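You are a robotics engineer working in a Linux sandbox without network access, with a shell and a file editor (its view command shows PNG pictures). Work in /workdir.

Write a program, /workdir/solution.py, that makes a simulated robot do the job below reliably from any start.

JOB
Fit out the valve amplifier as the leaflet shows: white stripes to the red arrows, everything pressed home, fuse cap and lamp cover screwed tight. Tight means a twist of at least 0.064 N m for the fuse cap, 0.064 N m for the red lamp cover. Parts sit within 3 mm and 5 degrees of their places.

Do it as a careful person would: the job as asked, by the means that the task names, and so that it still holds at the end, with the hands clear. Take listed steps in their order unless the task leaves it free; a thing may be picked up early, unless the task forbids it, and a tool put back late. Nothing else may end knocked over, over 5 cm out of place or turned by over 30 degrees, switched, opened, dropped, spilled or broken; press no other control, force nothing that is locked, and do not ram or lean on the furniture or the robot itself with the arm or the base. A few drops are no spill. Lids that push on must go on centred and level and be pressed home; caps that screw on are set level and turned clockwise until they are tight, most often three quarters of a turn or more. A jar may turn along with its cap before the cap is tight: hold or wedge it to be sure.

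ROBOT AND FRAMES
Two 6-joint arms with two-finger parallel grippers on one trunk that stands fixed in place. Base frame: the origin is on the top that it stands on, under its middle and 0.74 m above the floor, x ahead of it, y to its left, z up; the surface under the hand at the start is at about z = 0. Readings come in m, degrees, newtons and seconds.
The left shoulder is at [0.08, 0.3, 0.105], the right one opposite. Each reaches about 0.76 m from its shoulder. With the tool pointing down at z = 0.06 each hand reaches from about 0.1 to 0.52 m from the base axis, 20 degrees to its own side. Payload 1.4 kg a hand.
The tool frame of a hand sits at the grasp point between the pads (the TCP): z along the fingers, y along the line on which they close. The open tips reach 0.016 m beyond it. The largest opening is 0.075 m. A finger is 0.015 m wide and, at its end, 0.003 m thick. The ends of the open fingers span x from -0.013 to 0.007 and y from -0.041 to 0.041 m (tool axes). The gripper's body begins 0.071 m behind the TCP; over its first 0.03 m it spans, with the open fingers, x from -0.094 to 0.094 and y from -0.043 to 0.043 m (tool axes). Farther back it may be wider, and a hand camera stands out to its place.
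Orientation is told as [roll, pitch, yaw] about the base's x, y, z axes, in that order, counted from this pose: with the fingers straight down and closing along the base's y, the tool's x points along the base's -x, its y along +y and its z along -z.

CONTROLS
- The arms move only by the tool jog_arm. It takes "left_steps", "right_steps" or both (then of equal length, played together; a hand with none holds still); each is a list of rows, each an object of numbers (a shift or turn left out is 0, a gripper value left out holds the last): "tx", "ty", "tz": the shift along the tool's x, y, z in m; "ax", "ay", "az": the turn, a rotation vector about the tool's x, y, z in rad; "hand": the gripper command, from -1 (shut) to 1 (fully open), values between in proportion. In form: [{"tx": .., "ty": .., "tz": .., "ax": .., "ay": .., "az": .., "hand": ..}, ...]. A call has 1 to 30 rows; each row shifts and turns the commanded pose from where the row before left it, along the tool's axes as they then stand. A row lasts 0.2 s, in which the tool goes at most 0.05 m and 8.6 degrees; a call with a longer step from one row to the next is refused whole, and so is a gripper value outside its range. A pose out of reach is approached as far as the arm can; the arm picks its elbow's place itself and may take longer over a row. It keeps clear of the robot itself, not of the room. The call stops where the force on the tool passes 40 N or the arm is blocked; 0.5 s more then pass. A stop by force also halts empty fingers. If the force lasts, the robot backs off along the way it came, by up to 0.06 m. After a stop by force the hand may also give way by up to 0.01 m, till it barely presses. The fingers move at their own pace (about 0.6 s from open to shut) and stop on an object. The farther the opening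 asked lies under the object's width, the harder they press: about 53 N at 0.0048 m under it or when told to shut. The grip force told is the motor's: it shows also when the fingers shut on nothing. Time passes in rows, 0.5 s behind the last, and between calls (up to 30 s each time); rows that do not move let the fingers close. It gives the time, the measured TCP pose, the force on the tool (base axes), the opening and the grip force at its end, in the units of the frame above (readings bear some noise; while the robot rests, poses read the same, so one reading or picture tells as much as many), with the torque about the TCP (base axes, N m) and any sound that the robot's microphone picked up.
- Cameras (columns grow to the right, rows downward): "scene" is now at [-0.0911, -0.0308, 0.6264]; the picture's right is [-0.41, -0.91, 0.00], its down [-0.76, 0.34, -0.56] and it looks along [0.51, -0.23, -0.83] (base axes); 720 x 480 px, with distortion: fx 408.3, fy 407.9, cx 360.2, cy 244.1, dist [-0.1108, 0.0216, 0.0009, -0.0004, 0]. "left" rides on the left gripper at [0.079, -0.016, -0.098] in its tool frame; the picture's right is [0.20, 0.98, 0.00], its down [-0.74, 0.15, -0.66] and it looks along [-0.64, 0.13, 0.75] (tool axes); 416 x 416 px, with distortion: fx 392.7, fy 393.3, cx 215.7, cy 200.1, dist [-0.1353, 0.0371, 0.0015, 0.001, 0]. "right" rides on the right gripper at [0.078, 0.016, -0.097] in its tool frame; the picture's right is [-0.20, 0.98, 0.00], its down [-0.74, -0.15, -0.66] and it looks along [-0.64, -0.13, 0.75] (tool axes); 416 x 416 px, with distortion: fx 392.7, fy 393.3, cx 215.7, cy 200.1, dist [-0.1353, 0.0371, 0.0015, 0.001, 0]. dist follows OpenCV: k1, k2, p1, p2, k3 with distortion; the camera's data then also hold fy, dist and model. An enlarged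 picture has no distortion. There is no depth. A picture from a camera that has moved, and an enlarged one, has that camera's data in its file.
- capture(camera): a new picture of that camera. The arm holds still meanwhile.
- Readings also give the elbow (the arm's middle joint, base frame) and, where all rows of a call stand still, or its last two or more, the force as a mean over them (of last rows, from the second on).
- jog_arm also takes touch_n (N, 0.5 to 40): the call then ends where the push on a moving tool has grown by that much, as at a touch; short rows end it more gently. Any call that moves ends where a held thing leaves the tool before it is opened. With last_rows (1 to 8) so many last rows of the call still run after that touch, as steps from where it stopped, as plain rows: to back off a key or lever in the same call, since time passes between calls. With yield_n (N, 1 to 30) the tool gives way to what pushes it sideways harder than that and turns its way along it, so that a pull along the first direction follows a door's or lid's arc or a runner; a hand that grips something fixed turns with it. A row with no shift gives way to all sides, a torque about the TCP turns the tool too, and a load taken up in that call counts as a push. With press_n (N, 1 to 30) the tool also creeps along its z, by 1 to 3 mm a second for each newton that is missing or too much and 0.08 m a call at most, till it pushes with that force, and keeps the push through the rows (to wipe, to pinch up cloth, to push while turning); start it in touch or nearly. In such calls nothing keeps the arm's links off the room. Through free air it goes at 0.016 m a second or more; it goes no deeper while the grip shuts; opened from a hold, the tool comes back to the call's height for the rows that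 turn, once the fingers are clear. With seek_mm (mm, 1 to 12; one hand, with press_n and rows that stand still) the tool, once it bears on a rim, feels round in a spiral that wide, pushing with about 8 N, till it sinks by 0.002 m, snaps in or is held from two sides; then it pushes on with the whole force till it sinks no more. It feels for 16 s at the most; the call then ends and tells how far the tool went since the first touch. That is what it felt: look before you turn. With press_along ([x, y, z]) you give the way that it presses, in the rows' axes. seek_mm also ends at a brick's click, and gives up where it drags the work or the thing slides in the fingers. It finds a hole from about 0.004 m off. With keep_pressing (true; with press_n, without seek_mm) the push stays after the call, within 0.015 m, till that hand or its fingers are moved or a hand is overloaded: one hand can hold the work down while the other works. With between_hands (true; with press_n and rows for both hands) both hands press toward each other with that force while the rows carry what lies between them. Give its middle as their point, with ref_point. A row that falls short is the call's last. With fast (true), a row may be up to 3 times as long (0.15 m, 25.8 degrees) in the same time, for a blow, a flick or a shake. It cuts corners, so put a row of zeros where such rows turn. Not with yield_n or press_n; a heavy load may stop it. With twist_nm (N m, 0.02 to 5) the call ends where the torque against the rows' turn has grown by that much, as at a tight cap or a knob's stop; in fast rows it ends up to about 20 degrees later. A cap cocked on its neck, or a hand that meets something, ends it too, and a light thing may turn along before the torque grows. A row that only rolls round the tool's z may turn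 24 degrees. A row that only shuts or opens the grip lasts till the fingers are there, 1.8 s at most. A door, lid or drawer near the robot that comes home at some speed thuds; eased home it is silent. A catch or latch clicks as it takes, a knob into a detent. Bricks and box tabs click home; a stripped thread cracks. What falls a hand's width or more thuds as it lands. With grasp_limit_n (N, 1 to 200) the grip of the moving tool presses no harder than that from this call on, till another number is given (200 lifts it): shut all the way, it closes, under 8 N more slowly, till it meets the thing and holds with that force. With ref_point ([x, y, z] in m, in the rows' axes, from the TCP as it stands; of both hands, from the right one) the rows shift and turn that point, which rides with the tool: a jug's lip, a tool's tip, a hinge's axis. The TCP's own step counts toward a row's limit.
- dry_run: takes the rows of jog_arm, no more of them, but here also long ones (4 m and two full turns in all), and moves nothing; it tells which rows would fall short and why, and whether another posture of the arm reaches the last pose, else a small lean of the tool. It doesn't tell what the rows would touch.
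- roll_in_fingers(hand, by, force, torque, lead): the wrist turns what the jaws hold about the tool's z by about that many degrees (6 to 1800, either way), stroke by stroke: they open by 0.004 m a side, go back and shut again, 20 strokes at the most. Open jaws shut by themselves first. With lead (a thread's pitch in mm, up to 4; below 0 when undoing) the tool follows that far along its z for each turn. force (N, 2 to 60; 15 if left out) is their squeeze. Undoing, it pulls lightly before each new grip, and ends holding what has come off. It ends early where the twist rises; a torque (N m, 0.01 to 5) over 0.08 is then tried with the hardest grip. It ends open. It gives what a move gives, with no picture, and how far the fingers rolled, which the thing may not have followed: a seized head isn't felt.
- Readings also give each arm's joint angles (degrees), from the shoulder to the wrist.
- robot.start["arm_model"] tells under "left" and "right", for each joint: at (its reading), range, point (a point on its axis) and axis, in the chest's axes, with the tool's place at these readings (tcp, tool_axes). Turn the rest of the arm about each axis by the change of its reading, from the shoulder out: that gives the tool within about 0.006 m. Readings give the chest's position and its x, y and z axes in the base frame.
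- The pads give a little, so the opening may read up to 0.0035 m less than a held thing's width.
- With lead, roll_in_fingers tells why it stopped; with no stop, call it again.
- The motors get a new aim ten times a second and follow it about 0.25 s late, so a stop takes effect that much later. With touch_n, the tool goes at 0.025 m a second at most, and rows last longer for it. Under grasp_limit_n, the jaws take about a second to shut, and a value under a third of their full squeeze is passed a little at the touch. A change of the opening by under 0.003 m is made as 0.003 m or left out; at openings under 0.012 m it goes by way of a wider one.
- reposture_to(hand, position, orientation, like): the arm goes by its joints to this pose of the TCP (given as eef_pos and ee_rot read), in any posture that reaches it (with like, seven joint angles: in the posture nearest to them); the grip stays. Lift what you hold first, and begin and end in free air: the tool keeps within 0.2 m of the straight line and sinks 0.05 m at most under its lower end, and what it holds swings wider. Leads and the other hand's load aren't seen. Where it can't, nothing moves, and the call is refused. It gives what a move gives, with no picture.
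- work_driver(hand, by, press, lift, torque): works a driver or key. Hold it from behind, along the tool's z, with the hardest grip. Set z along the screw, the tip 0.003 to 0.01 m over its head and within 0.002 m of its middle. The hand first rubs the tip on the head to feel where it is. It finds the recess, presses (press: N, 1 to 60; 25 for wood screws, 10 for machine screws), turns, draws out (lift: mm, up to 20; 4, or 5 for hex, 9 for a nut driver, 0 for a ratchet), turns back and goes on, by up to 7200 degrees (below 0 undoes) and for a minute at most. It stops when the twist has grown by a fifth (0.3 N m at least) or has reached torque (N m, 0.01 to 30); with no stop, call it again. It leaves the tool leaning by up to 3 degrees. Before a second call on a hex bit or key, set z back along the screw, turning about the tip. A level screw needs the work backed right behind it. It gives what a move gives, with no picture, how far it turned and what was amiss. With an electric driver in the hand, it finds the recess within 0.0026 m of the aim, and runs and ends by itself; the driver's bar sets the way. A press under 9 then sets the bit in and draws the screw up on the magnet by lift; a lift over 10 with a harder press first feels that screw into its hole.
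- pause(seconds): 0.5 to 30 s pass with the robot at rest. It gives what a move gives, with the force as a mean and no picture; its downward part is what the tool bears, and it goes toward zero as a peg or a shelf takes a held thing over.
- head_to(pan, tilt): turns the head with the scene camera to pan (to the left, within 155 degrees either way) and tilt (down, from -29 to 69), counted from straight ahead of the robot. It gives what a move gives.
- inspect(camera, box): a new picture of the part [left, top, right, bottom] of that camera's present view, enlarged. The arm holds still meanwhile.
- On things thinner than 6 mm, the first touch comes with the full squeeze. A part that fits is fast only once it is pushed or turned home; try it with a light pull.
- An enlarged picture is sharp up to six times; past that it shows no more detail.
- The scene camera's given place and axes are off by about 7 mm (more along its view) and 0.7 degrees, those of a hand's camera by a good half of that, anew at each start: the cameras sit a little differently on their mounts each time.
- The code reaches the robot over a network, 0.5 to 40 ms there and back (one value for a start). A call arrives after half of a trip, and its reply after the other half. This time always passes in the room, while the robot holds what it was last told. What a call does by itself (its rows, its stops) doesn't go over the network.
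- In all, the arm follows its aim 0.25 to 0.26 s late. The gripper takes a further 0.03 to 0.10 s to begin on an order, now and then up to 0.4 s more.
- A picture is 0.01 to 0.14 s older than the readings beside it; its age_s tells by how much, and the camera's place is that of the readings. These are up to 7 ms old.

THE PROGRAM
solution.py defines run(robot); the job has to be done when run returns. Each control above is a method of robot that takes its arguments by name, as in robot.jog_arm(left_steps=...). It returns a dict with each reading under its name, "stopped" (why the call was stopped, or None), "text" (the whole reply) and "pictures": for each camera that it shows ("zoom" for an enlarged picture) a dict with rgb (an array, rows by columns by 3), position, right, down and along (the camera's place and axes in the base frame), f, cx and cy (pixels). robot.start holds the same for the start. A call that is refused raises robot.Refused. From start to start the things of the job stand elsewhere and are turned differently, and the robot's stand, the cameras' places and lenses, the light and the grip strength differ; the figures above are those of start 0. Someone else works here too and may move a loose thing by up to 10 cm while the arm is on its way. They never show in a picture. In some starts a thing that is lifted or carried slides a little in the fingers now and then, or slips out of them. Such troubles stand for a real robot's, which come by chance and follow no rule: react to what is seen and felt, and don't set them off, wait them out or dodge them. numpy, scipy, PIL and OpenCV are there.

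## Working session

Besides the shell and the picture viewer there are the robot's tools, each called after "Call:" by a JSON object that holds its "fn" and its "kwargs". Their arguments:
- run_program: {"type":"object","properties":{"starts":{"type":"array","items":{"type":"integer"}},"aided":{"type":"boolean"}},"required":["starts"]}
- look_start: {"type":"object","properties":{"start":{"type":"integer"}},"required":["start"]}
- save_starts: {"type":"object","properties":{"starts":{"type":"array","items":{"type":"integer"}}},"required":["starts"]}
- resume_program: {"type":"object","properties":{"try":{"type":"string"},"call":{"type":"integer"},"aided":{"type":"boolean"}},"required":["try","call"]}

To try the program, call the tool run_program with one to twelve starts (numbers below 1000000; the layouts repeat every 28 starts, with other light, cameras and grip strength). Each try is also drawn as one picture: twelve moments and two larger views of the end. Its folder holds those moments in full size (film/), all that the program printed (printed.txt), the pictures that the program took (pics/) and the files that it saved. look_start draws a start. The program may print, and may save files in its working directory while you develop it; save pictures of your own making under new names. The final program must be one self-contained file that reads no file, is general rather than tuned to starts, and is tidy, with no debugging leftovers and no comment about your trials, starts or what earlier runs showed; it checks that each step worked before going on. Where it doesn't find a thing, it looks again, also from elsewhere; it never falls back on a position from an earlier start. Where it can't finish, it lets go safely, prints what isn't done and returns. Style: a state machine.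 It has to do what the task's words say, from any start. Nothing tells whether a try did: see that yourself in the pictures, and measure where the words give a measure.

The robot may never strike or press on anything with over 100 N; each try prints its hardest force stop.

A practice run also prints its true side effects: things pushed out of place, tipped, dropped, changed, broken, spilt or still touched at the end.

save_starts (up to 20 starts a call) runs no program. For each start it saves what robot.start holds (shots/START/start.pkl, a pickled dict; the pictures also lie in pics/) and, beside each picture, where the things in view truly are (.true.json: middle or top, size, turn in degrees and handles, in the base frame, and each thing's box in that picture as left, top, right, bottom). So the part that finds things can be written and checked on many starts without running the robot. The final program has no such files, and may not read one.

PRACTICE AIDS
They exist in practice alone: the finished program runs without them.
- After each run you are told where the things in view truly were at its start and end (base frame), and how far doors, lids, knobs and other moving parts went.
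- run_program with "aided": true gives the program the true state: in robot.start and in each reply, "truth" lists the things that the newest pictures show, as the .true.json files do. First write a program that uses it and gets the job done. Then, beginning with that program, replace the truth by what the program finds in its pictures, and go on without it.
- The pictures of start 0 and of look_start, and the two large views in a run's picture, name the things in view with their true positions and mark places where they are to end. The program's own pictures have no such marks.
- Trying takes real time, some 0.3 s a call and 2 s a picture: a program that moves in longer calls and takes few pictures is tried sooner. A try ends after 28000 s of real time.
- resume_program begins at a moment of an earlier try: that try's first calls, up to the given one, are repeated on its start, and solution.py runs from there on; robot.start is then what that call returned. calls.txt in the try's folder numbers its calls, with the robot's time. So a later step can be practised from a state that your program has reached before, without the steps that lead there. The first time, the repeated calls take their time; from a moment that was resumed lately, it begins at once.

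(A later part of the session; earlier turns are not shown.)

```bash
cd /workdir; cat src/60*
```

```text
# ----------------------------------------------------------------------------
# Finding the parts in pictures
# ----------------------------------------------------------------------------

PALETTE = {
    "mat": [(40, 56, 79), (30, 43, 62), (58, 82, 116)],
    "dim": [(23, 31, 42), (14, 20, 28)],
    "wood": [(132, 112, 84), (85, 71, 52), (170, 146, 110)],
    "blue": [(37, 62, 115), (19, 35, 72), (55, 92, 170), (85, 118, 190)],
    "black": [(22, 22, 24), (10, 10, 11), (33, 34, 36), (30, 27, 23)],
    "brown": [(84, 54, 42), (52, 33, 25), (115, 76, 58)],
    "red": [(110, 36, 35), (62, 14, 14), (150, 55, 53), (92, 22, 22)],
    "cloth": [(114, 56, 54), (70, 33, 32)],
    "cream": [(125, 122, 112), (88, 86, 78), (185, 181, 168)],
    "metal": [(98, 100, 105), (150, 153, 160), (215, 218, 228)],
    "smoke": [(51, 56, 62), (62, 62, 64)],
    "brass": [(44, 43, 21), (95, 65, 20)],
}
BLENDS = {"grey": ("black", "smoke", "metal"), "inside": ("black", "smoke"), "dark": ("red", "black", "brown"),
          "pale": ("cream", "metal"), "steel": ("cream", "metal", "smoke"), "glass": ("dim", "wood"),
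          "ground": ("mat", "dim", "wood")}
COLOURS = list(PALETTE) + list(BLENDS)
VIEW_STEP, FACE_SAMPLES, EDGE_SAMPLES = 10 * DEG, 110, 130
LEAST_QUALITY = 0.2


def colour_place(rgb):
    """Coordinates in which shading moves a colour little."""
    log = np.log(np.asarray(rgb, np.float32) + 8)
    return np.stack([log[..., 0] - log[..., 1], log[..., 2] - log[..., 1], 0.25 * log.mean(-1)], -1) / 0.06


@functools.cache
def colour_table():
    """For each colour of 64 steps a channel, how much it is of each named colour (0 to 255)."""
    places = colour_place(np.indices((64, 64, 64)).reshape(3, -1).T * 4 + 2)
    misses = np.array([np.min([np.sum((places - shade) ** 2, 1) for shade in colour_place(shades)], 0) for shades in PALETTE.values()])
    shares = np.exp((misses.min(0) - misses) / (2 + misses.min(0)))
    shares = dict(zip(PALETTE, shares / shares.sum(0)))
    return np.array([255 * sum(shares[name] for name in BLENDS.get(colour, [colour])) for colour in COLOURS]).astype(np.uint8)


def white_balance(picture, chassis, screens):
    """Gains that give the mat its own colour, or None where too little of it shows."""
    pixels = np.stack(np.meshgrid(*[np.linspace(4, size - 5, 30) for size in picture.size]), -1).reshape(-1, 2)
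    places = picture.on_level(pixels, 0.001)
    bare = (picture.rays(pixels)[:, 2] < 0) & on_mat(chassis, places) & ~screens.hide(picture.frame[:3, 3], places)
    colours = sample(cv2.blur(picture.rgb, (7, 7)), pixels[bare]).astype(float)
    blueness = colour_place(colours) @ (-1, 1, 0)
    colours = colours[(blueness > 5) & (blueness < 14)]
    return np.divide(PALETTE["mat"][0], np.median(colours, axis=0)) if len(colours) > 60 else None


class Sight:
    """A picture sorted by colour, with the known things that stand in its way."""

    def __init__(self, picture, gains, screens):
        self.picture, self.eye, self.screens = picture, picture.frame[:3, 3], screens
        self.rgb = cv2.GaussianBlur(picture.rgb * np.float32(gains), (0, 0), 0.7)
        steps = np.minimum(self.rgb, 255).astype(np.int32) >> 2
        self.shares = colour_table()[:, steps @ (4096, 64, 1)].reshape(-1, picture.size[0])
        self.tones = np.sqrt(self.rgb)

    def layer(self, colour):
        height = self.picture.size[1]
        return self.shares[COLOURS.index(colour) * height:][:height]

    def share(self, pixels, colours):
        """How much the pixels are of these colours, which are given by their numbers."""
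        inside = np.clip(pixels, 0, self.picture.size - 1)
        inside[..., 1] += colours * self.picture.size[1]
        return sample(self.shares, inside) / np.float32(255)

    def sees(self, points):
        return self.picture.holds(self.picture.project(points), 2) & ~self.screens.hide(self.eye, points)

    def edge_scores(self, points, outward, colours, width):
        """How clearly a colour ends at these points."""
        step = outward * max(width, 1.3 * self.picture.scale_at(points.reshape(-1, 3)[0]))
        inner, outer = self.picture.project(points - step), self.picture.project(points + step)
        contrast = np.linalg.norm(sample(self.tones, inner) - sample(self.tones, outer), axis=-1)
        inner_share = self.share(inner, colours)
        return 0.5 * (inner_share - self.share(outer, colours)) + 0.5 * np.tanh(contrast / 2.5) * (0.4 + 0.6 * inner_share)


@functools.cache
def part_view(kind, step):
    """Samples of a part as seen from its +x side, at so many steps from its axis.

    Each row holds a point, the outward way there and the colour's number; first come samples of faces, then of edges.
    """
    cell = kind.length / 200
    rings = []
    for (z0, r0, _), (z1, r1, colour) in zip(kind.look, kind.look[1:]):
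        if colour is None and z1 < z0:
            continue
        count = 2 + int(np.hypot(z1 - z0, r1 - r0) * MM / cell * 1.5)
        rings += [(z * MM, r * MM, COLOURS.index(colour) if colour else -1) for z, r in np.linspace((z0, r0), (z1, r1), count)]
    z, radius, colours = np.array(rings).T[..., None]
    around = np.linspace(0, 2 * np.pi, int(10 * kind.radius / cell))
    table = np.stack(np.broadcast_arrays(radius * np.cos(around), radius * np.sin(around), z, colours), -1).reshape(-1, 4)
    axes = axis_turn(1, step * VIEW_STEP)
    seen = table[:, :3] @ axes
    order = np.argsort(seen[:, 2] - (table[:, 3] == COLOURS.index("glass")), kind="stable")
    cells = np.round((seen[order, :2] - seen[:, :2].min(0)) / cell).astype(int) + 6
    index = np.full(cells.max(0) + 7, -1)
    index[cells[:, 0], cells[:, 1]] = order
    labels = np.where(index < 0, -2, table[index, 3])
    faces, edges = [], []
    for colour in np.unique(labels[labels >= 0]):
        patch = cv2.medianBlur((labels == colour).astype(np.uint8), 3)
        rim = (patch > cv2.erode(patch, np.ones((3, 3)))) & (labels == colour)
        rim &= cv2.dilate((labels == -1).astype(np.uint8), np.ones((5, 5))) == 0
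        slope = unit(-np.stack(np.gradient(cv2.GaussianBlur(patch.astype(np.float32), (0, 0), 2)), -1)) @ axes.T[:2]
        faces.append(np.insert(table[index[labels == colour]], [3, 3, 3], 0, axis=1))
        edges.append(np.column_stack([table[index[rim], :3] + 0.4 * cell * slope[rim], slope[rim], table[index[rim], 3]]))
    chance, faces, edges = np.random.default_rng(step), np.concatenate(faces), np.concatenate(edges)
    return np.concatenate([chance.choice(rows, count, replace=len(rows) < count)
                           for rows, count in ((faces, FACE_SAMPLES), (edges if len(edges) else faces, EDGE_SAMPLES))])


def agreement(sight, kind, feet, axes, width, alike=True):
    """How well poses of a part agree with a picture, and how much of each shows; poses that are alike share one view."""
    toward = unit(sight.eye - feet - axes * kind.length / 2)
    side = unit(np.cross(axes, toward))
    steps = np.round(np.arccos(np.clip(np.sum(toward * axes, -1), -1, 1)) / VIEW_STEP).astype(int)
    view = np.array([part_view(kind, step) for step in (steps[:1] if alike else steps)])
    turns = np.stack([np.cross(side, axes), side, axes], -2)
    points, colours = feet[:, None] + view[..., :3] @ turns, view[..., 6]
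    faces, edges = np.s_[:, :FACE_SAMPLES], np.s_[:, FACE_SAMPLES:]
    shows = sight.sees(points[:len(view)])
    face_scores = (1.5 * sight.share(sight.picture.project(points[faces]), colours[faces]) - 0.5) * shows[faces]
    edge_scores = sight.edge_scores(points[edges], view[edges][..., 3:6] @ turns, colours[edges], width) * shows[edges]
    return 0.4 * face_scores.mean(1) + 0.6 * edge_scores.mean(1), 0.4 * shows[faces].mean(1) + 0.6 * shows[edges].mean(1)


def climb(score, spread, rounds=7, count=70):
    """The offsets that score best, by drawing ever closer round the best so far; the score is also told how close."""
    chance, best, scatter = np.random.default_rng(0), np.zeros(len(spread)), np.diag(spread)
    for turn in range(rounds):
        draws = chance.normal(size=(count // 2, len(best))) @ scatter
        draws = best + np.concatenate([0 * draws[:1], draws, -draws])
        leaders = draws[np.argsort(-score(draws, 0.6 ** turn))[:count // 8]]
        best = leaders.mean(0)
        scatter = np.linalg.cholesky(0.6 * np.atleast_2d(np.cov(leaders.T)) + np.diag(np.square(spread)) * (0.45 * 0.6 ** turn) ** 2).T
    return best


def fit_part(sights, kind, poses, spread, reach, rounds=7):
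    """The best foot and axis among those that a function makes of offsets."""
    def score(offsets, closeness):
        feet, axes = poses(offsets)
        stray = 0.002 * np.sum((offsets / spread) ** 2, 1)
        return sum(agreement(sight, kind, feet, axes, reach * closeness)[0] for sight in sights) - stray

    feet, axes = poses(climb(score, spread, rounds)[None])
    return feet[0], axes[0]


def fit_resting(sights, bench, kind, foot, axis, reach):
    """Fits a part that stands or lies about there."""
    middle = foot + axis * kind.length / 2
    if abs(axis[2]) > 0.8:
        def poses(offsets):
            return foot + np.pad(offsets, ((0, 0), (0, 1))), np.tile(axis, (len(offsets), 1))
        return fit_part(sights, kind, poses, [reach, reach], reach / 2)

    def poses(offsets):
        return bench.laid(kind, middle + offsets * (1, 1, 0), heading(axis) + offsets[:, 2])
    return fit_part(sights, kind, poses, [reach, reach, 2.5 * reach / kind.length], reach / 2)


def bare_share(sight, bench, part):
    """The share of a part's outline beyond which the mat or a board shows, of that where one of them should."""
    pixels = sight.picture.project(part.corners())
    if pixels.min() < -2000:
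        return 0.0
    outline = pixels[ConvexHull(pixels).vertices]
    lengths = np.cumsum(np.linalg.norm(outline - np.roll(outline, 1, 0), axis=1))
    outline = np.column_stack([np.interp(np.arange(40) / 40 * lengths[-1], lengths, row, period=lengths[-1]) for row in outline.T])
    outline += unit(outline - pixels.mean(0)) * 0.004 / sight.picture.scale_at(part.middle)
    shows = sight.sees(bench.ground(sight, outline))
    return (np.sum(sight.share(outline, COLOURS.index("ground"))[shows]) + 2) / (np.sum(shows) + 6)


def quality_of(sight, bench, part):
    """How surely a picture shows this part: it has to match, to be mostly in view and to stand out from the ground."""
    score, shown = agreement(sight, part.kind, part.frame[None, :3, 3], part.frame[None, :3, 2], 0.0008)
    return float(score[0] / max(shown[0], 0.8) * np.clip((bare_share(sight, bench, part) - 0.2) / 0.55, 0, 1))


def spots(sight, bench, kind):
    """Pixels round which a picture has the kind's mark colour in front of open ground."""
    picture, layer = sight.picture, sight.layer(kind.mark[0]).astype(np.float32)
    level = picture.on_level(picture.size / 2, kind.radius)[0]
    size = max(3, int(0.8 * min(kind.radius, 0.011) / min(picture.scale_at(level), 0.002)) | 1)
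    patches = cv2.GaussianBlur(layer, (0, 0), size / 2.5) + cv2.GaussianBlur(layer, (0, 0), size) / 2
    rows, columns = np.nonzero((patches == cv2.dilate(patches, np.ones((2 * size + 1, 2 * size + 1)))) & (patches > 140))
    pixels = np.column_stack([columns, rows]).astype(float)
    pixels = pixels[picture.holds(pixels, 1.5 * size)]
    if not len(pixels):
        return pixels
    places = bench.ground(sight, pixels)
    ring = circle(16) @ picture.frame[:3, :3].T
    around = picture.project(places[:, None] + ring * (kind.radius + min(kind.length / 2, 0.018)))
    bare = sight.share(around, COLOURS.index("ground")).mean(1)
    return pixels[(picture.rays(pixels)[:, 2] < 0) & on_mat(bench.chassis, places) & sight.sees(places) & (bare > 0.15)]


def likelihood(kind, feet, axes):
    """A penalty for ways of resting that a part would hardly come to."""
    upright, lying = axes[..., 2] > 0.8, abs(axes[..., 2]) <= 0.8
    if kind.stripe:
        usual = lying | upright & (feet[..., 2] > 0.004)
    else:
        usual = upright if kind in (KNOB, CAP, BULB, FUSE) else lying
    return np.where(usual, 0.0, -0.12)


def explain(sight, bench, kind, pixel, solids):
    """The part that best explains a spot of its mark colour, or None."""
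    mark = kind.mark[1] * MM
    level = circle(24)
    place = sight.picture.on_level(pixel, kind.radius)[0]
    place = sight.picture.on_level(pixel, kind.radius + TRAY_TOP * (bench.off_tray(place) == 0))[0]
    slides = (-0.014, 0, 0.014) if kind in (SHIELD, CAPACITOR) else (0,)
    middles = np.concatenate([place + level * (kind.length / 2 - mark + slide) for slide in slides])
    feet, axes = bench.laid(kind, middles, np.tile(heading(level), len(slides)))
    for upright in (True, False) if kind in (SHIELD, KNOB, CAPACITOR, CAP) else (True,):
        for height in (mark - kind.length / 4, mark, mark + kind.length / 4):
            ground = bench.stood(kind, sight.picture.on_level(pixel, height)[0])[0][2]
            foot, axis = bench.stood(kind, sight.picture.on_level(pixel, ground + height)[0], upright)
            feet, axes = np.vstack([feet, foot]), np.vstack([axes, axis])
    scores, shown = agreement(sight, kind, feet, axes, 0.25 * kind.radius, alike=False)
    cores = feet[:, None] + axes[:, None] * np.array([0.35, 0.5, 0.8])[:, None] * kind.length
    scores += likelihood(kind, feet, axes)
    scores[(gaps(solids, cores, 0.4 * kind.radius, floor=False) < 0) | (shown < 0.4)] = -1
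    fits = []
    while len(fits) < 3 and scores.max() > max([0.2] + [0.6 * part.quality for part in fits]):
        best = np.argmax(scores)
        foot, axis = fit_resting([sight], bench, kind, feet[best], axes[best], 0.3 * kind.radius + 0.001)
        fits.append(Part(kind, resting_frame(foot, axis)))
        fits[-1].quality = quality_of(sight, bench, fits[-1]) + likelihood(kind, foot, axis)
        scores[axes @ axes[best] > 0.8] = -1
    return max(fits, key=lambda part: part.quality, default=None)


def overlap(first, second):
    cores = first.point(np.array([0.2, 0.5, 0.8]) * first.kind.length)
    return gaps(second.solids(), cores, 0.5 * first.kind.radius, floor=False) < 0


def find_parts(sights, bench, kinds):
    """Parts of these kinds that show and do not overlap, best first."""
    solids, found = bench.fixtures() + [solid for part in bench.parts if part.sure for solid in part.solids()], []
    for kind in kinds:
        seeds = [(sight, pixel) for sight in sights for pixel in spots(sight, bench, kind)]
        for sight, pixel in sorted(seeds, key=lambda seed: np.max(abs(seed[1] / seed[0].picture.size - 0.5))):
            sure = [solid for part in found if part.quality > 0.42 for solid in part.solids()]
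            ray = np.linspace(*bench.ground(sight, pixel[None]), *sight.picture.on_level(pixel, 0.1), 30)
            if gaps(sure, ray, 0.002, floor=False) > 0:
                part = explain(sight, bench, kind, pixel, solids)
                if part and part.quality > LEAST_QUALITY:
                    study(sight, part)
                    found.append(part)
    kept = []
    for part in sorted(found, key=lambda part: -part.quality * part.kind.length ** 0.4):
        if not any(overlap(part, other) or overlap(other, part) for other in kept):
            kept.append(part)
    return kept


def refit(sight, bench, part):
    """Fits a resting part anew, either way round if that is still in doubt; returns how surely it shows."""
    kind, foot, axis = FUSE_IN_STAND if part.in_stand else part.kind, part.frame[:3, 3], part.frame[:3, 2]
    starts = [(foot, axis)] + ([] if part.oriented or part.stands else [(part.point(kind.length), -axis)])
    fits = []
    for foot, axis in starts:
        for reach in (min(0.004 + 0.2 * kind.radius, 0.007), 0.0015):
            foot, axis = fit_resting([sight], bench, kind, foot, axis, reach)
        fits.append((quality_of(sight, bench, Part(kind, along_axis(axis, foot))), foot, axis))
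    fits.sort(key=lambda fit: -fit[0])
    quality, foot, axis = fits[0]
    if quality > LEAST_QUALITY:
        part.move_to(foot, axis)
        part.oriented |= kind is not SHIELD and (len(fits) == 1 or quality - fits[1][0] > 0.04)
        study(sight, part)
    return quality


def study(sight, part):
    """Learns what a picture tells of a valve's stripe or of a shield's closed end."""
    if part.kind.stripe:
        find_stripe(sight, part)
    if part.kind is SHIELD and not part.oriented:
        find_closed_end(sight, part)


def find_stripe(sight, part):
    """Turns a valve's frame to its stripe, or to where that can still be; returns whether it shows."""
    ring, step = circle(len(STRIPE_ANGLES)) @ part.frame[:3, :3].T, STRIPE_ANGLES[1]
    points = part.point(np.linspace(*part.kind.stripe, 9) * MM)[:, None] + 0.0143 * ring
    shows = sight.sees(points)
    if part.kind is CAPACITOR:
        shows &= ~Screens([part.solids()[1].corners()]).hide(sight.eye, points)
    facing = np.where(shows.sum(0) >= 4, ring @ unit(sight.eye - points.mean((0, 1))), 0.0)
    white = sample(sight.rgb, sight.picture.project(points)).min(-1)
    ridges = np.ma.median(np.ma.array(white - np.maximum(np.roll(white, 4, 1), np.roll(white, -4, 1)), mask=~shows), 0).filled(0)
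    ridges = np.where(facing > 0.25, ridges, 0.0)
    best = np.argmax(ridges)
    found = ridges[best] > 30
    if found:
        offsets = np.arange(-4, 5)
        weights = np.maximum(ridges.take(best + offsets, mode="wrap") - ridges[best] / 3, 0)
        turn, part.stripe_seen = best + offsets @ weights / weights.sum(), True
        part.no_stripe[:] = False
    else:
        bare = facing > 0.45
        part.no_stripe = bare if np.all(part.no_stripe | bare) else part.no_stripe | bare
        turn = 0
        if part.no_stripe[0]:
            apart = abs(wrap(STRIPE_ANGLES[:, None] - STRIPE_ANGLES[part.no_stripe])).min(1)
            turn, part.stripe_seen = np.argmax(apart), False
            part.no_stripe = np.roll(part.no_stripe, -turn)
    part.frame = part.frame @ spun(turn * step)
    return found


def find_closed_end(sight, part):
    """Puts a shield the right way round if its nearer end shows: the closed one has a small hole."""
    facing = unit(sight.eye - part.middle) @ part.frame[:3, 2]
    face = part.frame @ pose(place=(0, 0, SHIELD.length * (facing > 0)))
    if abs(facing) < 0.35 or not sight.sees(apply(face, 0.011 * circle(8) + 0.001 * np.sign(facing) * UP)).all():
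        return
    centres = level_grid((-0.008, 0.008), (-0.008, 0.008), 0.0, 0.0007).reshape(-1, 1, 3)
    rings = [sample(sight.tones, sight.picture.project(apply(face, centres + radius * circle(20)))) for radius in (0.0038, 0.0061, 0.0087, 0.011)]
    inner, rim, outer = np.linalg.norm(np.diff(rings, axis=0), axis=-1)
    hole = np.percentile(rim - np.maximum(inner, outer), 35, axis=1).max()
    if not 0.2 < hole < 0.5:
        if (hole > 0.3) != (facing > 0):
            part.move_to(part.point(SHIELD.length), -part.frame[:3, 2])
        part.oriented = True


def fit_held(sights, part, tool, slide):
    """Fits a part between the fingers, where it may have slid by about so much; returns how well it then agrees."""
    foot, axis, across = part.frame[:3, 3], part.frame[:3, 2], tool[:3, 1]
    pinch = (apply(tool, (0, 0, 0.01)) - foot) @ axis
    ways = along_axis(axis, foot, across)[:3, :3].T
    swing = min(2.5 * slide / part.kind.length, 0.15)

    def poses(offsets):
        axes = unit(axis + offsets[:, 3:] @ ways[:2])
        return foot + pinch * (axis - axes) + offsets[:, :3] @ ways, axes

    foot, axis = fit_part(sights, part.kind, poses, np.array([0.0007, slide / 2, slide, 0.015, swing]), slide / 2, 9)
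    part.move_to(foot, axis)
    score, shown = agreement(sights[0], part.kind, foot[None], axis[None], 0.0006)
    return float(score[0] / max(shown[0], 0.3))


def rack_holes(sight, rack, reach):
    """Where the holes of the rack that show were expected, and where they are."""
    grey, drawing = sight.rgb[..., 0], pattern(0.0145, 0.0006, 1, [(0, 0, 0.0105, 0)])
    expected, found = [], []
    for hole in np.insert(RACK_HOLES, 2, RACK_TOP, axis=1):
        rim = apply(rack, hole + 0.012 * circle(8) + 0.002 * UP)
        if sight.sees(rim).sum() >= 7 and unit(sight.eye - rim[0])[2] > 0.3:
            pixel = find_pattern(sight.picture, grey, rack, hole, drawing, 0.0006, reach, 0.8)
            if pixel is not None:
                expected.append(apply(rack, hole))
                found.append(sight.picture.on_level(pixel, RACK_TOP)[0])
    return np.reshape(expected, (-1, 3)), np.reshape(found, (-1, 3))


def fit_rack(sight, rack, reach):
    """The rack's pose from its holes, and how many of them show; it is turned only by four or more."""
    expected, found = rack_holes(sight, rack, reach)
    if not len(found):
        return rack, 0
    before, after = expected - expected.mean(0), found - found.mean(0)
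    turn = np.arctan2(np.cross(before, after)[:, 2].sum(), np.sum(before * after)) if len(found) >= 4 else 0.0
    return pose(axis_turn(2, turn), found.mean(0)) @ shifted(rack, -expected.mean(0)), len(found)


def find_fuse(sights, bench):
    """The fuse where it stands in one of the tray's stands, or None."""
    found = []
    for foot, sight in itertools.product(apply(bench.tray, np.insert(FUSE_STANDS, 2, TRAY_TOP, axis=1)), sights):
        if sight.sees(foot + 0.025 * UP):
            fuse = Part(FUSE, pose(place=foot))
            fuse.quality = refit(sight, bench, fuse)
            found.append(fuse)
    return max((fuse for fuse in found if fuse.quality > LEAST_QUALITY), key=lambda fuse: fuse.quality, default=None)


def fit_outline(sights, frame, corners_for, colour):
    """Shifts and turns a flat-standing thing until its outline, which depends on the eye, meets the pictures."""
    shares = np.linspace(0.06, 0.94, 24)[:, None, None]

    def score(offsets, closeness):
        frames = frame @ pose(axis_turn(2, offsets[:, 2]), offsets * (1, 1, 0))
        total = 0
        for sight in sights:
            starts, ends, outward = corners_for(apply(inverse(frame), sight.eye))
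            points = apply(frames, (starts + shares * (ends - starts)).reshape(-1, 3))
            shows = sight.sees(points[0])
            if shows.any():
                ways = np.tile(outward, (len(shares), 1))[shows] @ frame[:3, :3].T
                total = total + sight.edge_scores(points[:, shows], ways, COLOURS.index(colour), 0.02 * closeness).sum(1)
        return total - 0.01 * np.sum(offsets ** 2, 1)

    return frame @ flat_pose(*climb(score, [0.018, 0.018, 3 * DEG], 9))


def board_outline(half, top):
    def corners_for(eye):
        outward = np.array([(1, 0, 0), (0, 1, 0), (-1, 0, 0), (0, -1, 0)])
        middles, sideways = outward * (*half, 0), np.cross(UP, outward) * (*half, 0)
        middles[:, 2] = np.where(np.sum((eye - middles) * outward, 1) > 0, 0, top)
        return middles - sideways, middles + sideways, outward
    return corners_for


def leaflet_outline(eye):
    rise = axis_turn(1, LEAFLET_LEAN)[:, 2]
    left, right = np.array([0, LEAFLET_HALF, 0]), np.array([0, -LEAFLET_HALF, 0])
    top = rise * LEAFLET_HEIGHT
    return (np.array([left, right, left, left + top]), np.array([left + top, right + top, right, right + top]),
            np.array([(0, 1, 0), (0, -1, 0), -rise, rise]))
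```

```bash
cd /workdir; cat src/70*
```

```text
# ----------------------------------------------------------------------------
# Planning how a part gets to its seat, by way of rests where it is gripped anew
# ----------------------------------------------------------------------------

PARK = np.array([0, -45, 100, 20, 90, 0]) * DEG
SPINS = 24
SPIN_STEP = 2 * np.pi / SPINS
LEANS = np.array([0] + [sign * lean for lean in (8, 16, 24, 32, 40, 45, 50, 55, 60, 68, 79, 90, 105, 120) for sign in (1, -1)]) * DEG
FINGER_ROOM, LEAST_GAP, LEAST_MARGIN, HOVER = 0.005, 0.003, 3 * DEG, 0.035
HOPELESS = 20.0
DECK_RESTS = [(-0.066, -0.045), (0.03, 0.155), (0.0, -0.168)]


@functools.cache
def grasps_of(kind):
    """The ways to hold a part: for each the side, the opening and the tool's pose in the part's frame.

    The fingers close across the axis. With no lean they point down along it; the hand's camera is on the x side.
    """
    bite = float(np.clip(kind.radius - 0.006, 0.002, 0.006))
    heights, solids, grasps = np.linspace(0, kind.length, 100), Part(kind, pose()).solids(), []
    for height, lean in itertools.product(np.array(kind.holds) * MM, LEANS):
        tool = pose(axis_turn(1, lean) @ np.diag([1, -1, -1]), (0, 0, height)) @ pose(place=(0, 0, bite - TIP_Z))
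        x, _, z = apply(inverse(tool), heights[:, None] * UP).T
        radius = kind.radius_at(heights[(z < TIP_Z) & (z > -0.04) & (x < FINGER_EDGE_X) & (x > finger_back(z))]).max()
        for side in SIDES:
            palm = hand_spheres(side, 0)
            palm = palm[palm[:, 2] < -0.06]
            if radius < kind.radius_at(height) + 0.0012 and gaps(solids, apply(tool, palm[:, :3]), palm[:, 3], floor=False) > 0.006:
                grasps.append((side, 2 * (kind.radius + FINGER_ROOM), tool))
    return grasps


def margins(calibration, side, joints):
    return joint_margin(joints - calibration.joint_errors(side, np.zeros(6)))


def empty_hand(side, opening, solids):
    """A router for the open hand while the other arm is parked."""
    return Router(side, solids + arm_solids(other_side(side), PARK), hand_spheres(side, opening))


def room_for(calibration, router, tools):
    """The gap round the arm at tool poses; -1 where it does not reach."""
    joints = joints_for(router.side, tools)
    good = margins(calibration, router.side, joints) > LEAST_MARGIN / 2
    room = np.full(good.shape, -1.0)
    room[good] = router.gaps(joints[good])
    return room


def way_off(calibration, router, tool, length):
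    """The shift by which the tool best gets clear from a pose, and the least gap on that way."""
    back, inward = -tool[:3, 2], unit((arm_root(router.side) - tool[:3, 3]) * (1, 1, 0))
    ways = length * unit(np.array([back, back + 0.5 * UP, back + 2 * UP, UP, UP + 0.5 * inward, back + UP + inward, back + 0.5 * inward]))
    shares = np.array([0.15, 0.4, 0.7, 1.0])
    room = room_for(calibration, router, shifted(tool, ways[:, None] * shares[:, None]))
    best = np.argmax(np.minimum(room, 0.002 + 0.01 * shares).sum(1) + 3 * np.minimum(room.min(1), 0.003) - 0.0002 * np.arange(len(ways)))
    return ways[best], room[best].min()


def way_from(calibration, bench, part, side, opening, tool):
    """The same for the open hand, so far that it is well clear of the part."""
    router, hand = empty_hand(side, opening, bench.obstacles([part]) + part.solids()), hand_spheres(side, opening)
    for length in (HOVER, 0.05, 0.065, 0.08):
        way, room = way_off(calibration, router, tool, length)
        if room < -0.5 or gaps(part.solids(), apply(shifted(tool, way), hand[:, :3]), hand[:, 3], floor=False) > 0.009:
            break
    return way, room


@dataclass(eq=False)
class Rest:
    """A pose in which a part may be, but for its spin, and how far it has to be lifted from there."""

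    frame: np.ndarray
    lift: float = 0.02
    cost: float = 0.0
    hole: bool = False


@dataclass
class Pick:
    """How a part is taken: the open hand comes to the tool pose from that pose shifted by the way."""

    cost: float
    side: str
    opening: float
    tool: np.ndarray
    way: np.ndarray


def rest_of(part):
    """The rest in which a part is, and its spin there."""
    if part.stands:
        return Rest(part.frame, 0.02 + 0.012 * (part.in_rack or part.in_stand)), 0
    frame = along_axis(part.frame[:3, 2], part.frame[:3, 3])
    return Rest(frame), round(heading((inverse(frame) @ part.frame)[:3, 0]) / SPIN_STEP)


def free_rests(bench, part, solids):
    """Places where a part can be put down: lying on the mat, standing on something flat, or in the rack."""
    kind, spots = part.kind, level_grid((0.1, 0.56), (-0.8, 0.7), 0.0, 0.025).reshape(-1, 3)
    spots = spots[on_mat(bench.chassis, spots, 0.08)]
    room = np.min([gaps(solids, spots[:, None] + height * UP, 0.0, floor=False) for height in (0.003, 0.03)], 0)
    reach = np.min([abs(np.linalg.norm(spots - arm_root(side) * (1, 1, 0), axis=1) - 0.3) for side in SIDES], 0)
    merit, rests = np.where((room > min(kind.length / 2 + 0.012, FAR - 0.001)) & (reach < 0.2), room - 0.1 * reach, -np.inf), []
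    for _ in range(14):
        spot = spots[np.argmax(merit)]
        if np.isinf(merit.max()):
            break
        merit[np.linalg.norm(spots - spot, axis=1) < 0.08] = -np.inf
        feet, axes = bench.laid(kind, np.tile(spot, (12, 1)), heading(circle(12)))
        rests += [Rest(along_axis(axis, foot), cost=0.2) for foot, axis in zip(feet, axes)]
        if kind.radius > 0.004 and not kind.stripe:
            rests.append(Rest(pose(place=spot), cost=0.1))
    if kind.stripe:
        raised = [Rest(bench.rack @ flat_pose(*hole, 0, RACK_FOOT), 0.032, 0.3, hole=True) for hole in RACK_HOLES]
    else:
        raised = [Rest(bench.chassis @ flat_pose(*place, 0, DECK_Z), cost=0.3) for place in DECK_RESTS if 0.006 < kind.radius < 0.012]
    clear = gaps(solids, np.reshape([rest.frame[:3, 3] + 0.04 * UP for rest in raised], (-1, 1, 3)), kind.radius, floor=False) > 0.004
    return rests + list(itertools.compress(raised, clear))


def crowding(gap):
    return 0.8 * np.clip(1.3 - gap / 0.01, 0, 1) ** 2 + 0.15 * np.clip(1 - gap / 0.03, 0, 1)


class Reaches:
    """All the ways in which an arm can hold a part at some rests; the fields are arrays of equal length."""

    def __init__(self, calibration, solids, rests, grasps, slant=0.15):
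        frames, lifts = np.reshape([rest.frame for rest in rests], (-1, 4, 4)), np.array([rest.lift for rest in rests])
        holds = spun(np.arange(SPINS) * SPIN_STEP)[:, None] @ np.array([tool for _, _, tool in grasps])
        upward = np.einsum("ri,sgij->rsgj", frames[:, 2, :3], holds[..., :3, 1:3])
        level = (upward[..., 1] < -0.45) & (abs(upward[..., 0]) < slant)
        rows = []
        for side, opening in sorted({grasp[:2] for grasp in grasps}):
            rest, spin, grasp = np.nonzero(level & [grasp[:2] == (side, opening) for grasp in grasps])
            tools = frames[rest] @ holds[spin, grasp]
            joints, above = (joints_for(side, shifted(tools, share * lifts[rest, None] * UP)) for share in (0, 1))
            margin = np.minimum(margins(calibration, side, joints), margins(calibration, side, above))
            good, router = np.flatnonzero(margin > LEAST_MARGIN), empty_hand(side, opening, solids)
            for batch in np.array_split(good, 1 + len(good) // 400):
                gap = router.gaps(joints[batch])
                cost = crowding(gap) + 0.2 * np.clip(1 - margin[batch] / (15 * DEG), 0, 1) + 0.25 * (1 + tools[batch, 2, 2])
                cost += abs(tools[batch, 2, 1])
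                rows.append(np.column_stack([rest[batch], spin[batch], grasp[batch], cost, joints[batch]])[gap > LEAST_GAP])
        table = np.concatenate(rows)
        self.rest, self.spin, self.grasp = table[:, :3].T.astype(int)
        self.cost, self.joints = table[:, 3], table[:, 4:]

    def least(self, rows, count, values):
        """For each row and spin, the least of these ways' costs added to a table's values at the opposite spin."""
        best = np.full((count, SPINS), np.inf)
        np.minimum.at(best, rows, self.cost[:, None] + np.take_along_axis(values, (self.spin[:, None] - np.arange(SPINS)) % SPINS, 1))
        return best


def detour(posture, joints):
    """The cost of getting from where the arm is; it makes a new plan keep to the last one."""
    return 0.3 * np.tanh(sweep(posture, joints) / 8)


class TightSpot:
    """The search for some hold on a part that is too far away or too close to other things for the plain ones.

    A hold is given by the tool's three angles, the height on the part, how far the fingertips pass
    its axis, where across the pads that lies, and how much the way in is steeper than the tool.
    """

    def __init__(self, calibration, solids, part, side, posture):
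        self.calibration, self.part, self.side, self.posture = calibration, part, side, posture
        kind, self.router = part.kind, empty_hand(side, 0.0, solids)
        self.low = np.array([-75 * DEG, -60 * DEG, -np.pi, 0.018 if kind.stripe else 0.003, 0.0015, -0.01, 0.0])
        self.high = np.array([75 * DEG, 60 * DEG, np.pi, kind.length - 0.004, 0.008, 0.004, 1.5])
        heights = np.union1d(kind.heights, np.linspace(0, kind.length, 9))[:, None, None]
        self.skin = apply(part.frame, (heights * UP + kind.radius_at(heights) * circle(12)).reshape(-1, 3))
        self.shut = hand_spheres(side, 0.0)
        self.parting = hand_spheres(side, 1.0) - self.shut

    def holds(self, values):
        """Tool poses, openings and ways in."""
        pitch, slant, roll, height, bite, across, steeper = np.clip(values, self.low, self.high).T
        turn = axis_turn(2, heading(self.part.middle - arm_root(self.side))) @ axis_turn(1, pitch) @ axis_turn(0, slant)
        pad = np.column_stack([np.maximum(across, finger_back(TIP_Z - bite) + 0.003), 0 * bite, TIP_Z - bite])
        tools = pose(turn @ axis_turn(2, roll) @ TOOL_DOWN, self.part.point(height)) @ pose(place=-pad)
        x, y, z = np.moveaxis(apply(inverse(tools), self.skin), -1, 0)
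        between = (z < TIP_Z + 0.006) & (x < FINGER_EDGE_X + 0.006) & (x > finger_back(z) - 0.006)
        half = np.maximum(np.where(between, abs(y), 0).max(1), self.part.kind.radius_at(height))
        return tools, 2 * (half + 0.0035), HOVER * unit(steeper[:, None] * UP - tools[:, :3, 2])

    def rate(self, values):
        """How good holds are, and their least gaps."""
        tools, openings, ways = self.holds(values)
        skew = np.arcsin(np.minimum(abs(tools[:, :3, 1] @ self.part.frame[:3, 2]), 1))
        path = joints_for(self.side, shifted(tools, np.array([0, 0.5, 1])[:, None, None] * ways))
        good = (margins(self.calibration, self.side, path).min(0) > LEAST_MARGIN) & (openings < FULL_OPENING)
        good &= (skew < 25 * DEG) | (self.part.kind.length < 0.03)
        palm, room = self.shut[self.shut[:, 2] < -0.06], np.full(len(values), -1.0)
        if good.any():
            self.router.on_tool = self.shut + self.parting * openings[good, None, None]
            room[good] = np.min([self.router.gaps(joints[good]) for joints in path]
                                + [gaps(self.part.solids(), apply(tools[good], palm[:, :3]), palm[:, 3], floor=False)], 0)
        merit = np.minimum(room, 0.007) + 0.8 * np.clip(values[:, 4], 0, 0.005) - 0.007 * np.minimum(skew, 100 * DEG - skew)
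        return merit - 0.01 * np.nan_to_num(detour(self.posture, path[2])) - 0.002 * abs(tools[:, 2, 1]), room

    def best(self):
        values = np.random.default_rng(0).uniform(self.low, self.high, (6000, len(self.low)))
        merits, found = self.rate(values)[0], []
        spread = (self.high - self.low) * (0.06, 0.06, 0.025, 0.15, 0.2, 0.2, 0.2)
        while len(found) < 5 and merits.max() > -0.5:
            seed = values[np.argmax(merits)]
            merits[np.linalg.norm(values[:, :3] - seed[:3], axis=1) < 0.5] = -1
            found.append(seed + climb(lambda offsets, _: self.rate(seed + offsets)[0], spread, 8, 64))
        if not found:
            return None
        merits, room = self.rate(np.array(found))
        best = np.argmax(merits)
        tool, opening, way = (entry[best] for entry in self.holds(np.array(found)))
        return Pick(HOPELESS / 2 - 100 * merits[best], self.side, opening, tool, way) if room[best] > 0.0005 else None


class Plan:
    """What it costs to bring a part to one of some seats, from each rest and each grasp, at each spin of its stripe.

    Rests keep clear of the later solids, which are those of the parts still to be seated.
    """

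    def __init__(self, calibration, bench, part, seats, later):
        self.calibration, self.bench, self.part, self.seats, self.later = calibration, bench, part, seats, later
        kind, solids = part.kind, bench.obstacles([part]) + later
        self.grasps = grasps_of(kind)
        self.rests = free_rests(bench, part, solids)
        between = Reaches(calibration, solids, self.rests, self.grasps)
        self.to_seat = np.full((len(self.grasps), SPINS), np.inf)
        ways = self.seat_ways(self.grasps)
        np.minimum.at(self.to_seat, (ways.grasp, ways.spin), ways.cost)
        if not kind.stripe:
            self.to_seat[:] = self.to_seat.min(1, keepdims=True)
        self.by_rest = np.full(self.to_seat.shape, np.inf)
        for _ in range(4):
            onward = between.least(between.rest, len(self.rests), np.minimum(self.to_seat, self.by_rest)[between.grasp])
            self.from_rest = np.minimum(onward, HOPELESS) + np.array([1 + rest.cost for rest in self.rests])[:, None]
            self.by_rest = between.least(between.grasp, len(self.grasps), self.from_rest[between.rest])

    def seat_ways(self, grasps):
        kind = self.part.kind
        rests = [Rest(seat.frame(self.bench.chassis), seat.lift) for seat in self.seats]
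        ways = Reaches(self.calibration, self.bench.obstacles([self.part]), rests, grasps)
        lean = np.array([np.arctan2(-tool[0, 2], -tool[2, 2]) for _, _, tool in grasps])[ways.grasp]
        ways.cost += (1.5 if kind.length > 0.05 else 4.0) * (abs(lean - 12 * DEG) / (45 * DEG)) ** 2
        if kind.stripe:
            turn = abs(wrap(ways.spin * SPIN_STEP))
            ways.cost += np.where((turn < 50 * DEG) & (lean > -20 * DEG), 0.3 * turn, np.inf)
        if kind in (CAP, COVER):
            ways.cost += 0.4 * np.maximum(10 - np.bincount(ways.grasp)[ways.grasp], 0)
        return ways

    def pick(self, may_seat, postures):
        """How the part is best taken from where it is, or None; the postures are those that the arms have now."""
        rest, spin = rest_of(self.part)
        solids = self.bench.obstacles([self.part])
        ways = Reaches(self.calibration, solids, [rest], self.grasps, 0.3)
        onward = np.minimum(self.to_seat, self.by_rest) if may_seat else self.by_rest
        now = np.array([postures[side] for side, _, _ in self.grasps])[ways.grasp]
        costs = ways.cost + onward[ways.grasp, (ways.spin - spin) % SPINS] + detour(now, ways.joints)
        for index in np.argsort(costs)[:min(25, np.isfinite(costs).sum())]:
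            side, opening, _ = self.grasps[ways.grasp[index]]
            tool = tool_pose(side, ways.joints[index])
            way, room = way_from(self.calibration, self.bench, self.part, side, opening, tool)
            if room > 0.002:
                return Pick(costs[index], side, opening, tool, way)
        picks = [TightSpot(self.calibration, solids, self.part, side, postures[side]).best() for side in SIDES]
        return min(filter(None, picks), key=lambda pick: pick.cost, default=None)

    def puts(self, side, opening, grip, may_seat):
        """The seats and rests for a part that is held so, best first, each with the part's pose there."""
        spin = heading(inverse(grip)[:3, 1]) + np.pi / 2
        whole, choices = round(spin / SPIN_STEP), []
        if may_seat:
            turn = whole * SPIN_STEP if self.part.kind.stripe else spin
            ways = self.seat_ways([(side, opening, spun(-turn) @ inverse(grip))])
            costs = np.where((ways.spin == whole % SPINS) | (not self.part.kind.stripe), ways.cost, np.inf)
            choices += [(cost, self.seats[rest], self.seats[rest].frame(self.bench.chassis) @ spun(at * SPIN_STEP - turn))
                        for cost, rest, at in zip(costs, ways.rest, ways.spin)]
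        solids = self.bench.obstacles([self.part])
        ways = Reaches(self.calibration, solids + self.later, self.rests, [(side, opening, spun(-spin) @ inverse(grip))], 0.5)
        costs = ways.cost + self.from_rest[ways.rest, (ways.spin - whole) % SPINS]
        choices += [(cost, self.rests[rest], self.rests[rest].frame @ spun(at * SPIN_STEP - spin))
                    for cost, rest, at in zip(costs, ways.rest, ways.spin)]
        router = empty_hand(side, opening, solids)
        for cost, place, frame in sorted((choice for choice in choices if np.isfinite(choice[0])), key=lambda choice: choice[0]):
            column = shifted(frame @ inverse(grip), np.linspace(0, place.lift, 5)[:, None] * UP)
            if room_for(self.calibration, router, column).min() > 0.001:
                yield place, frame
```

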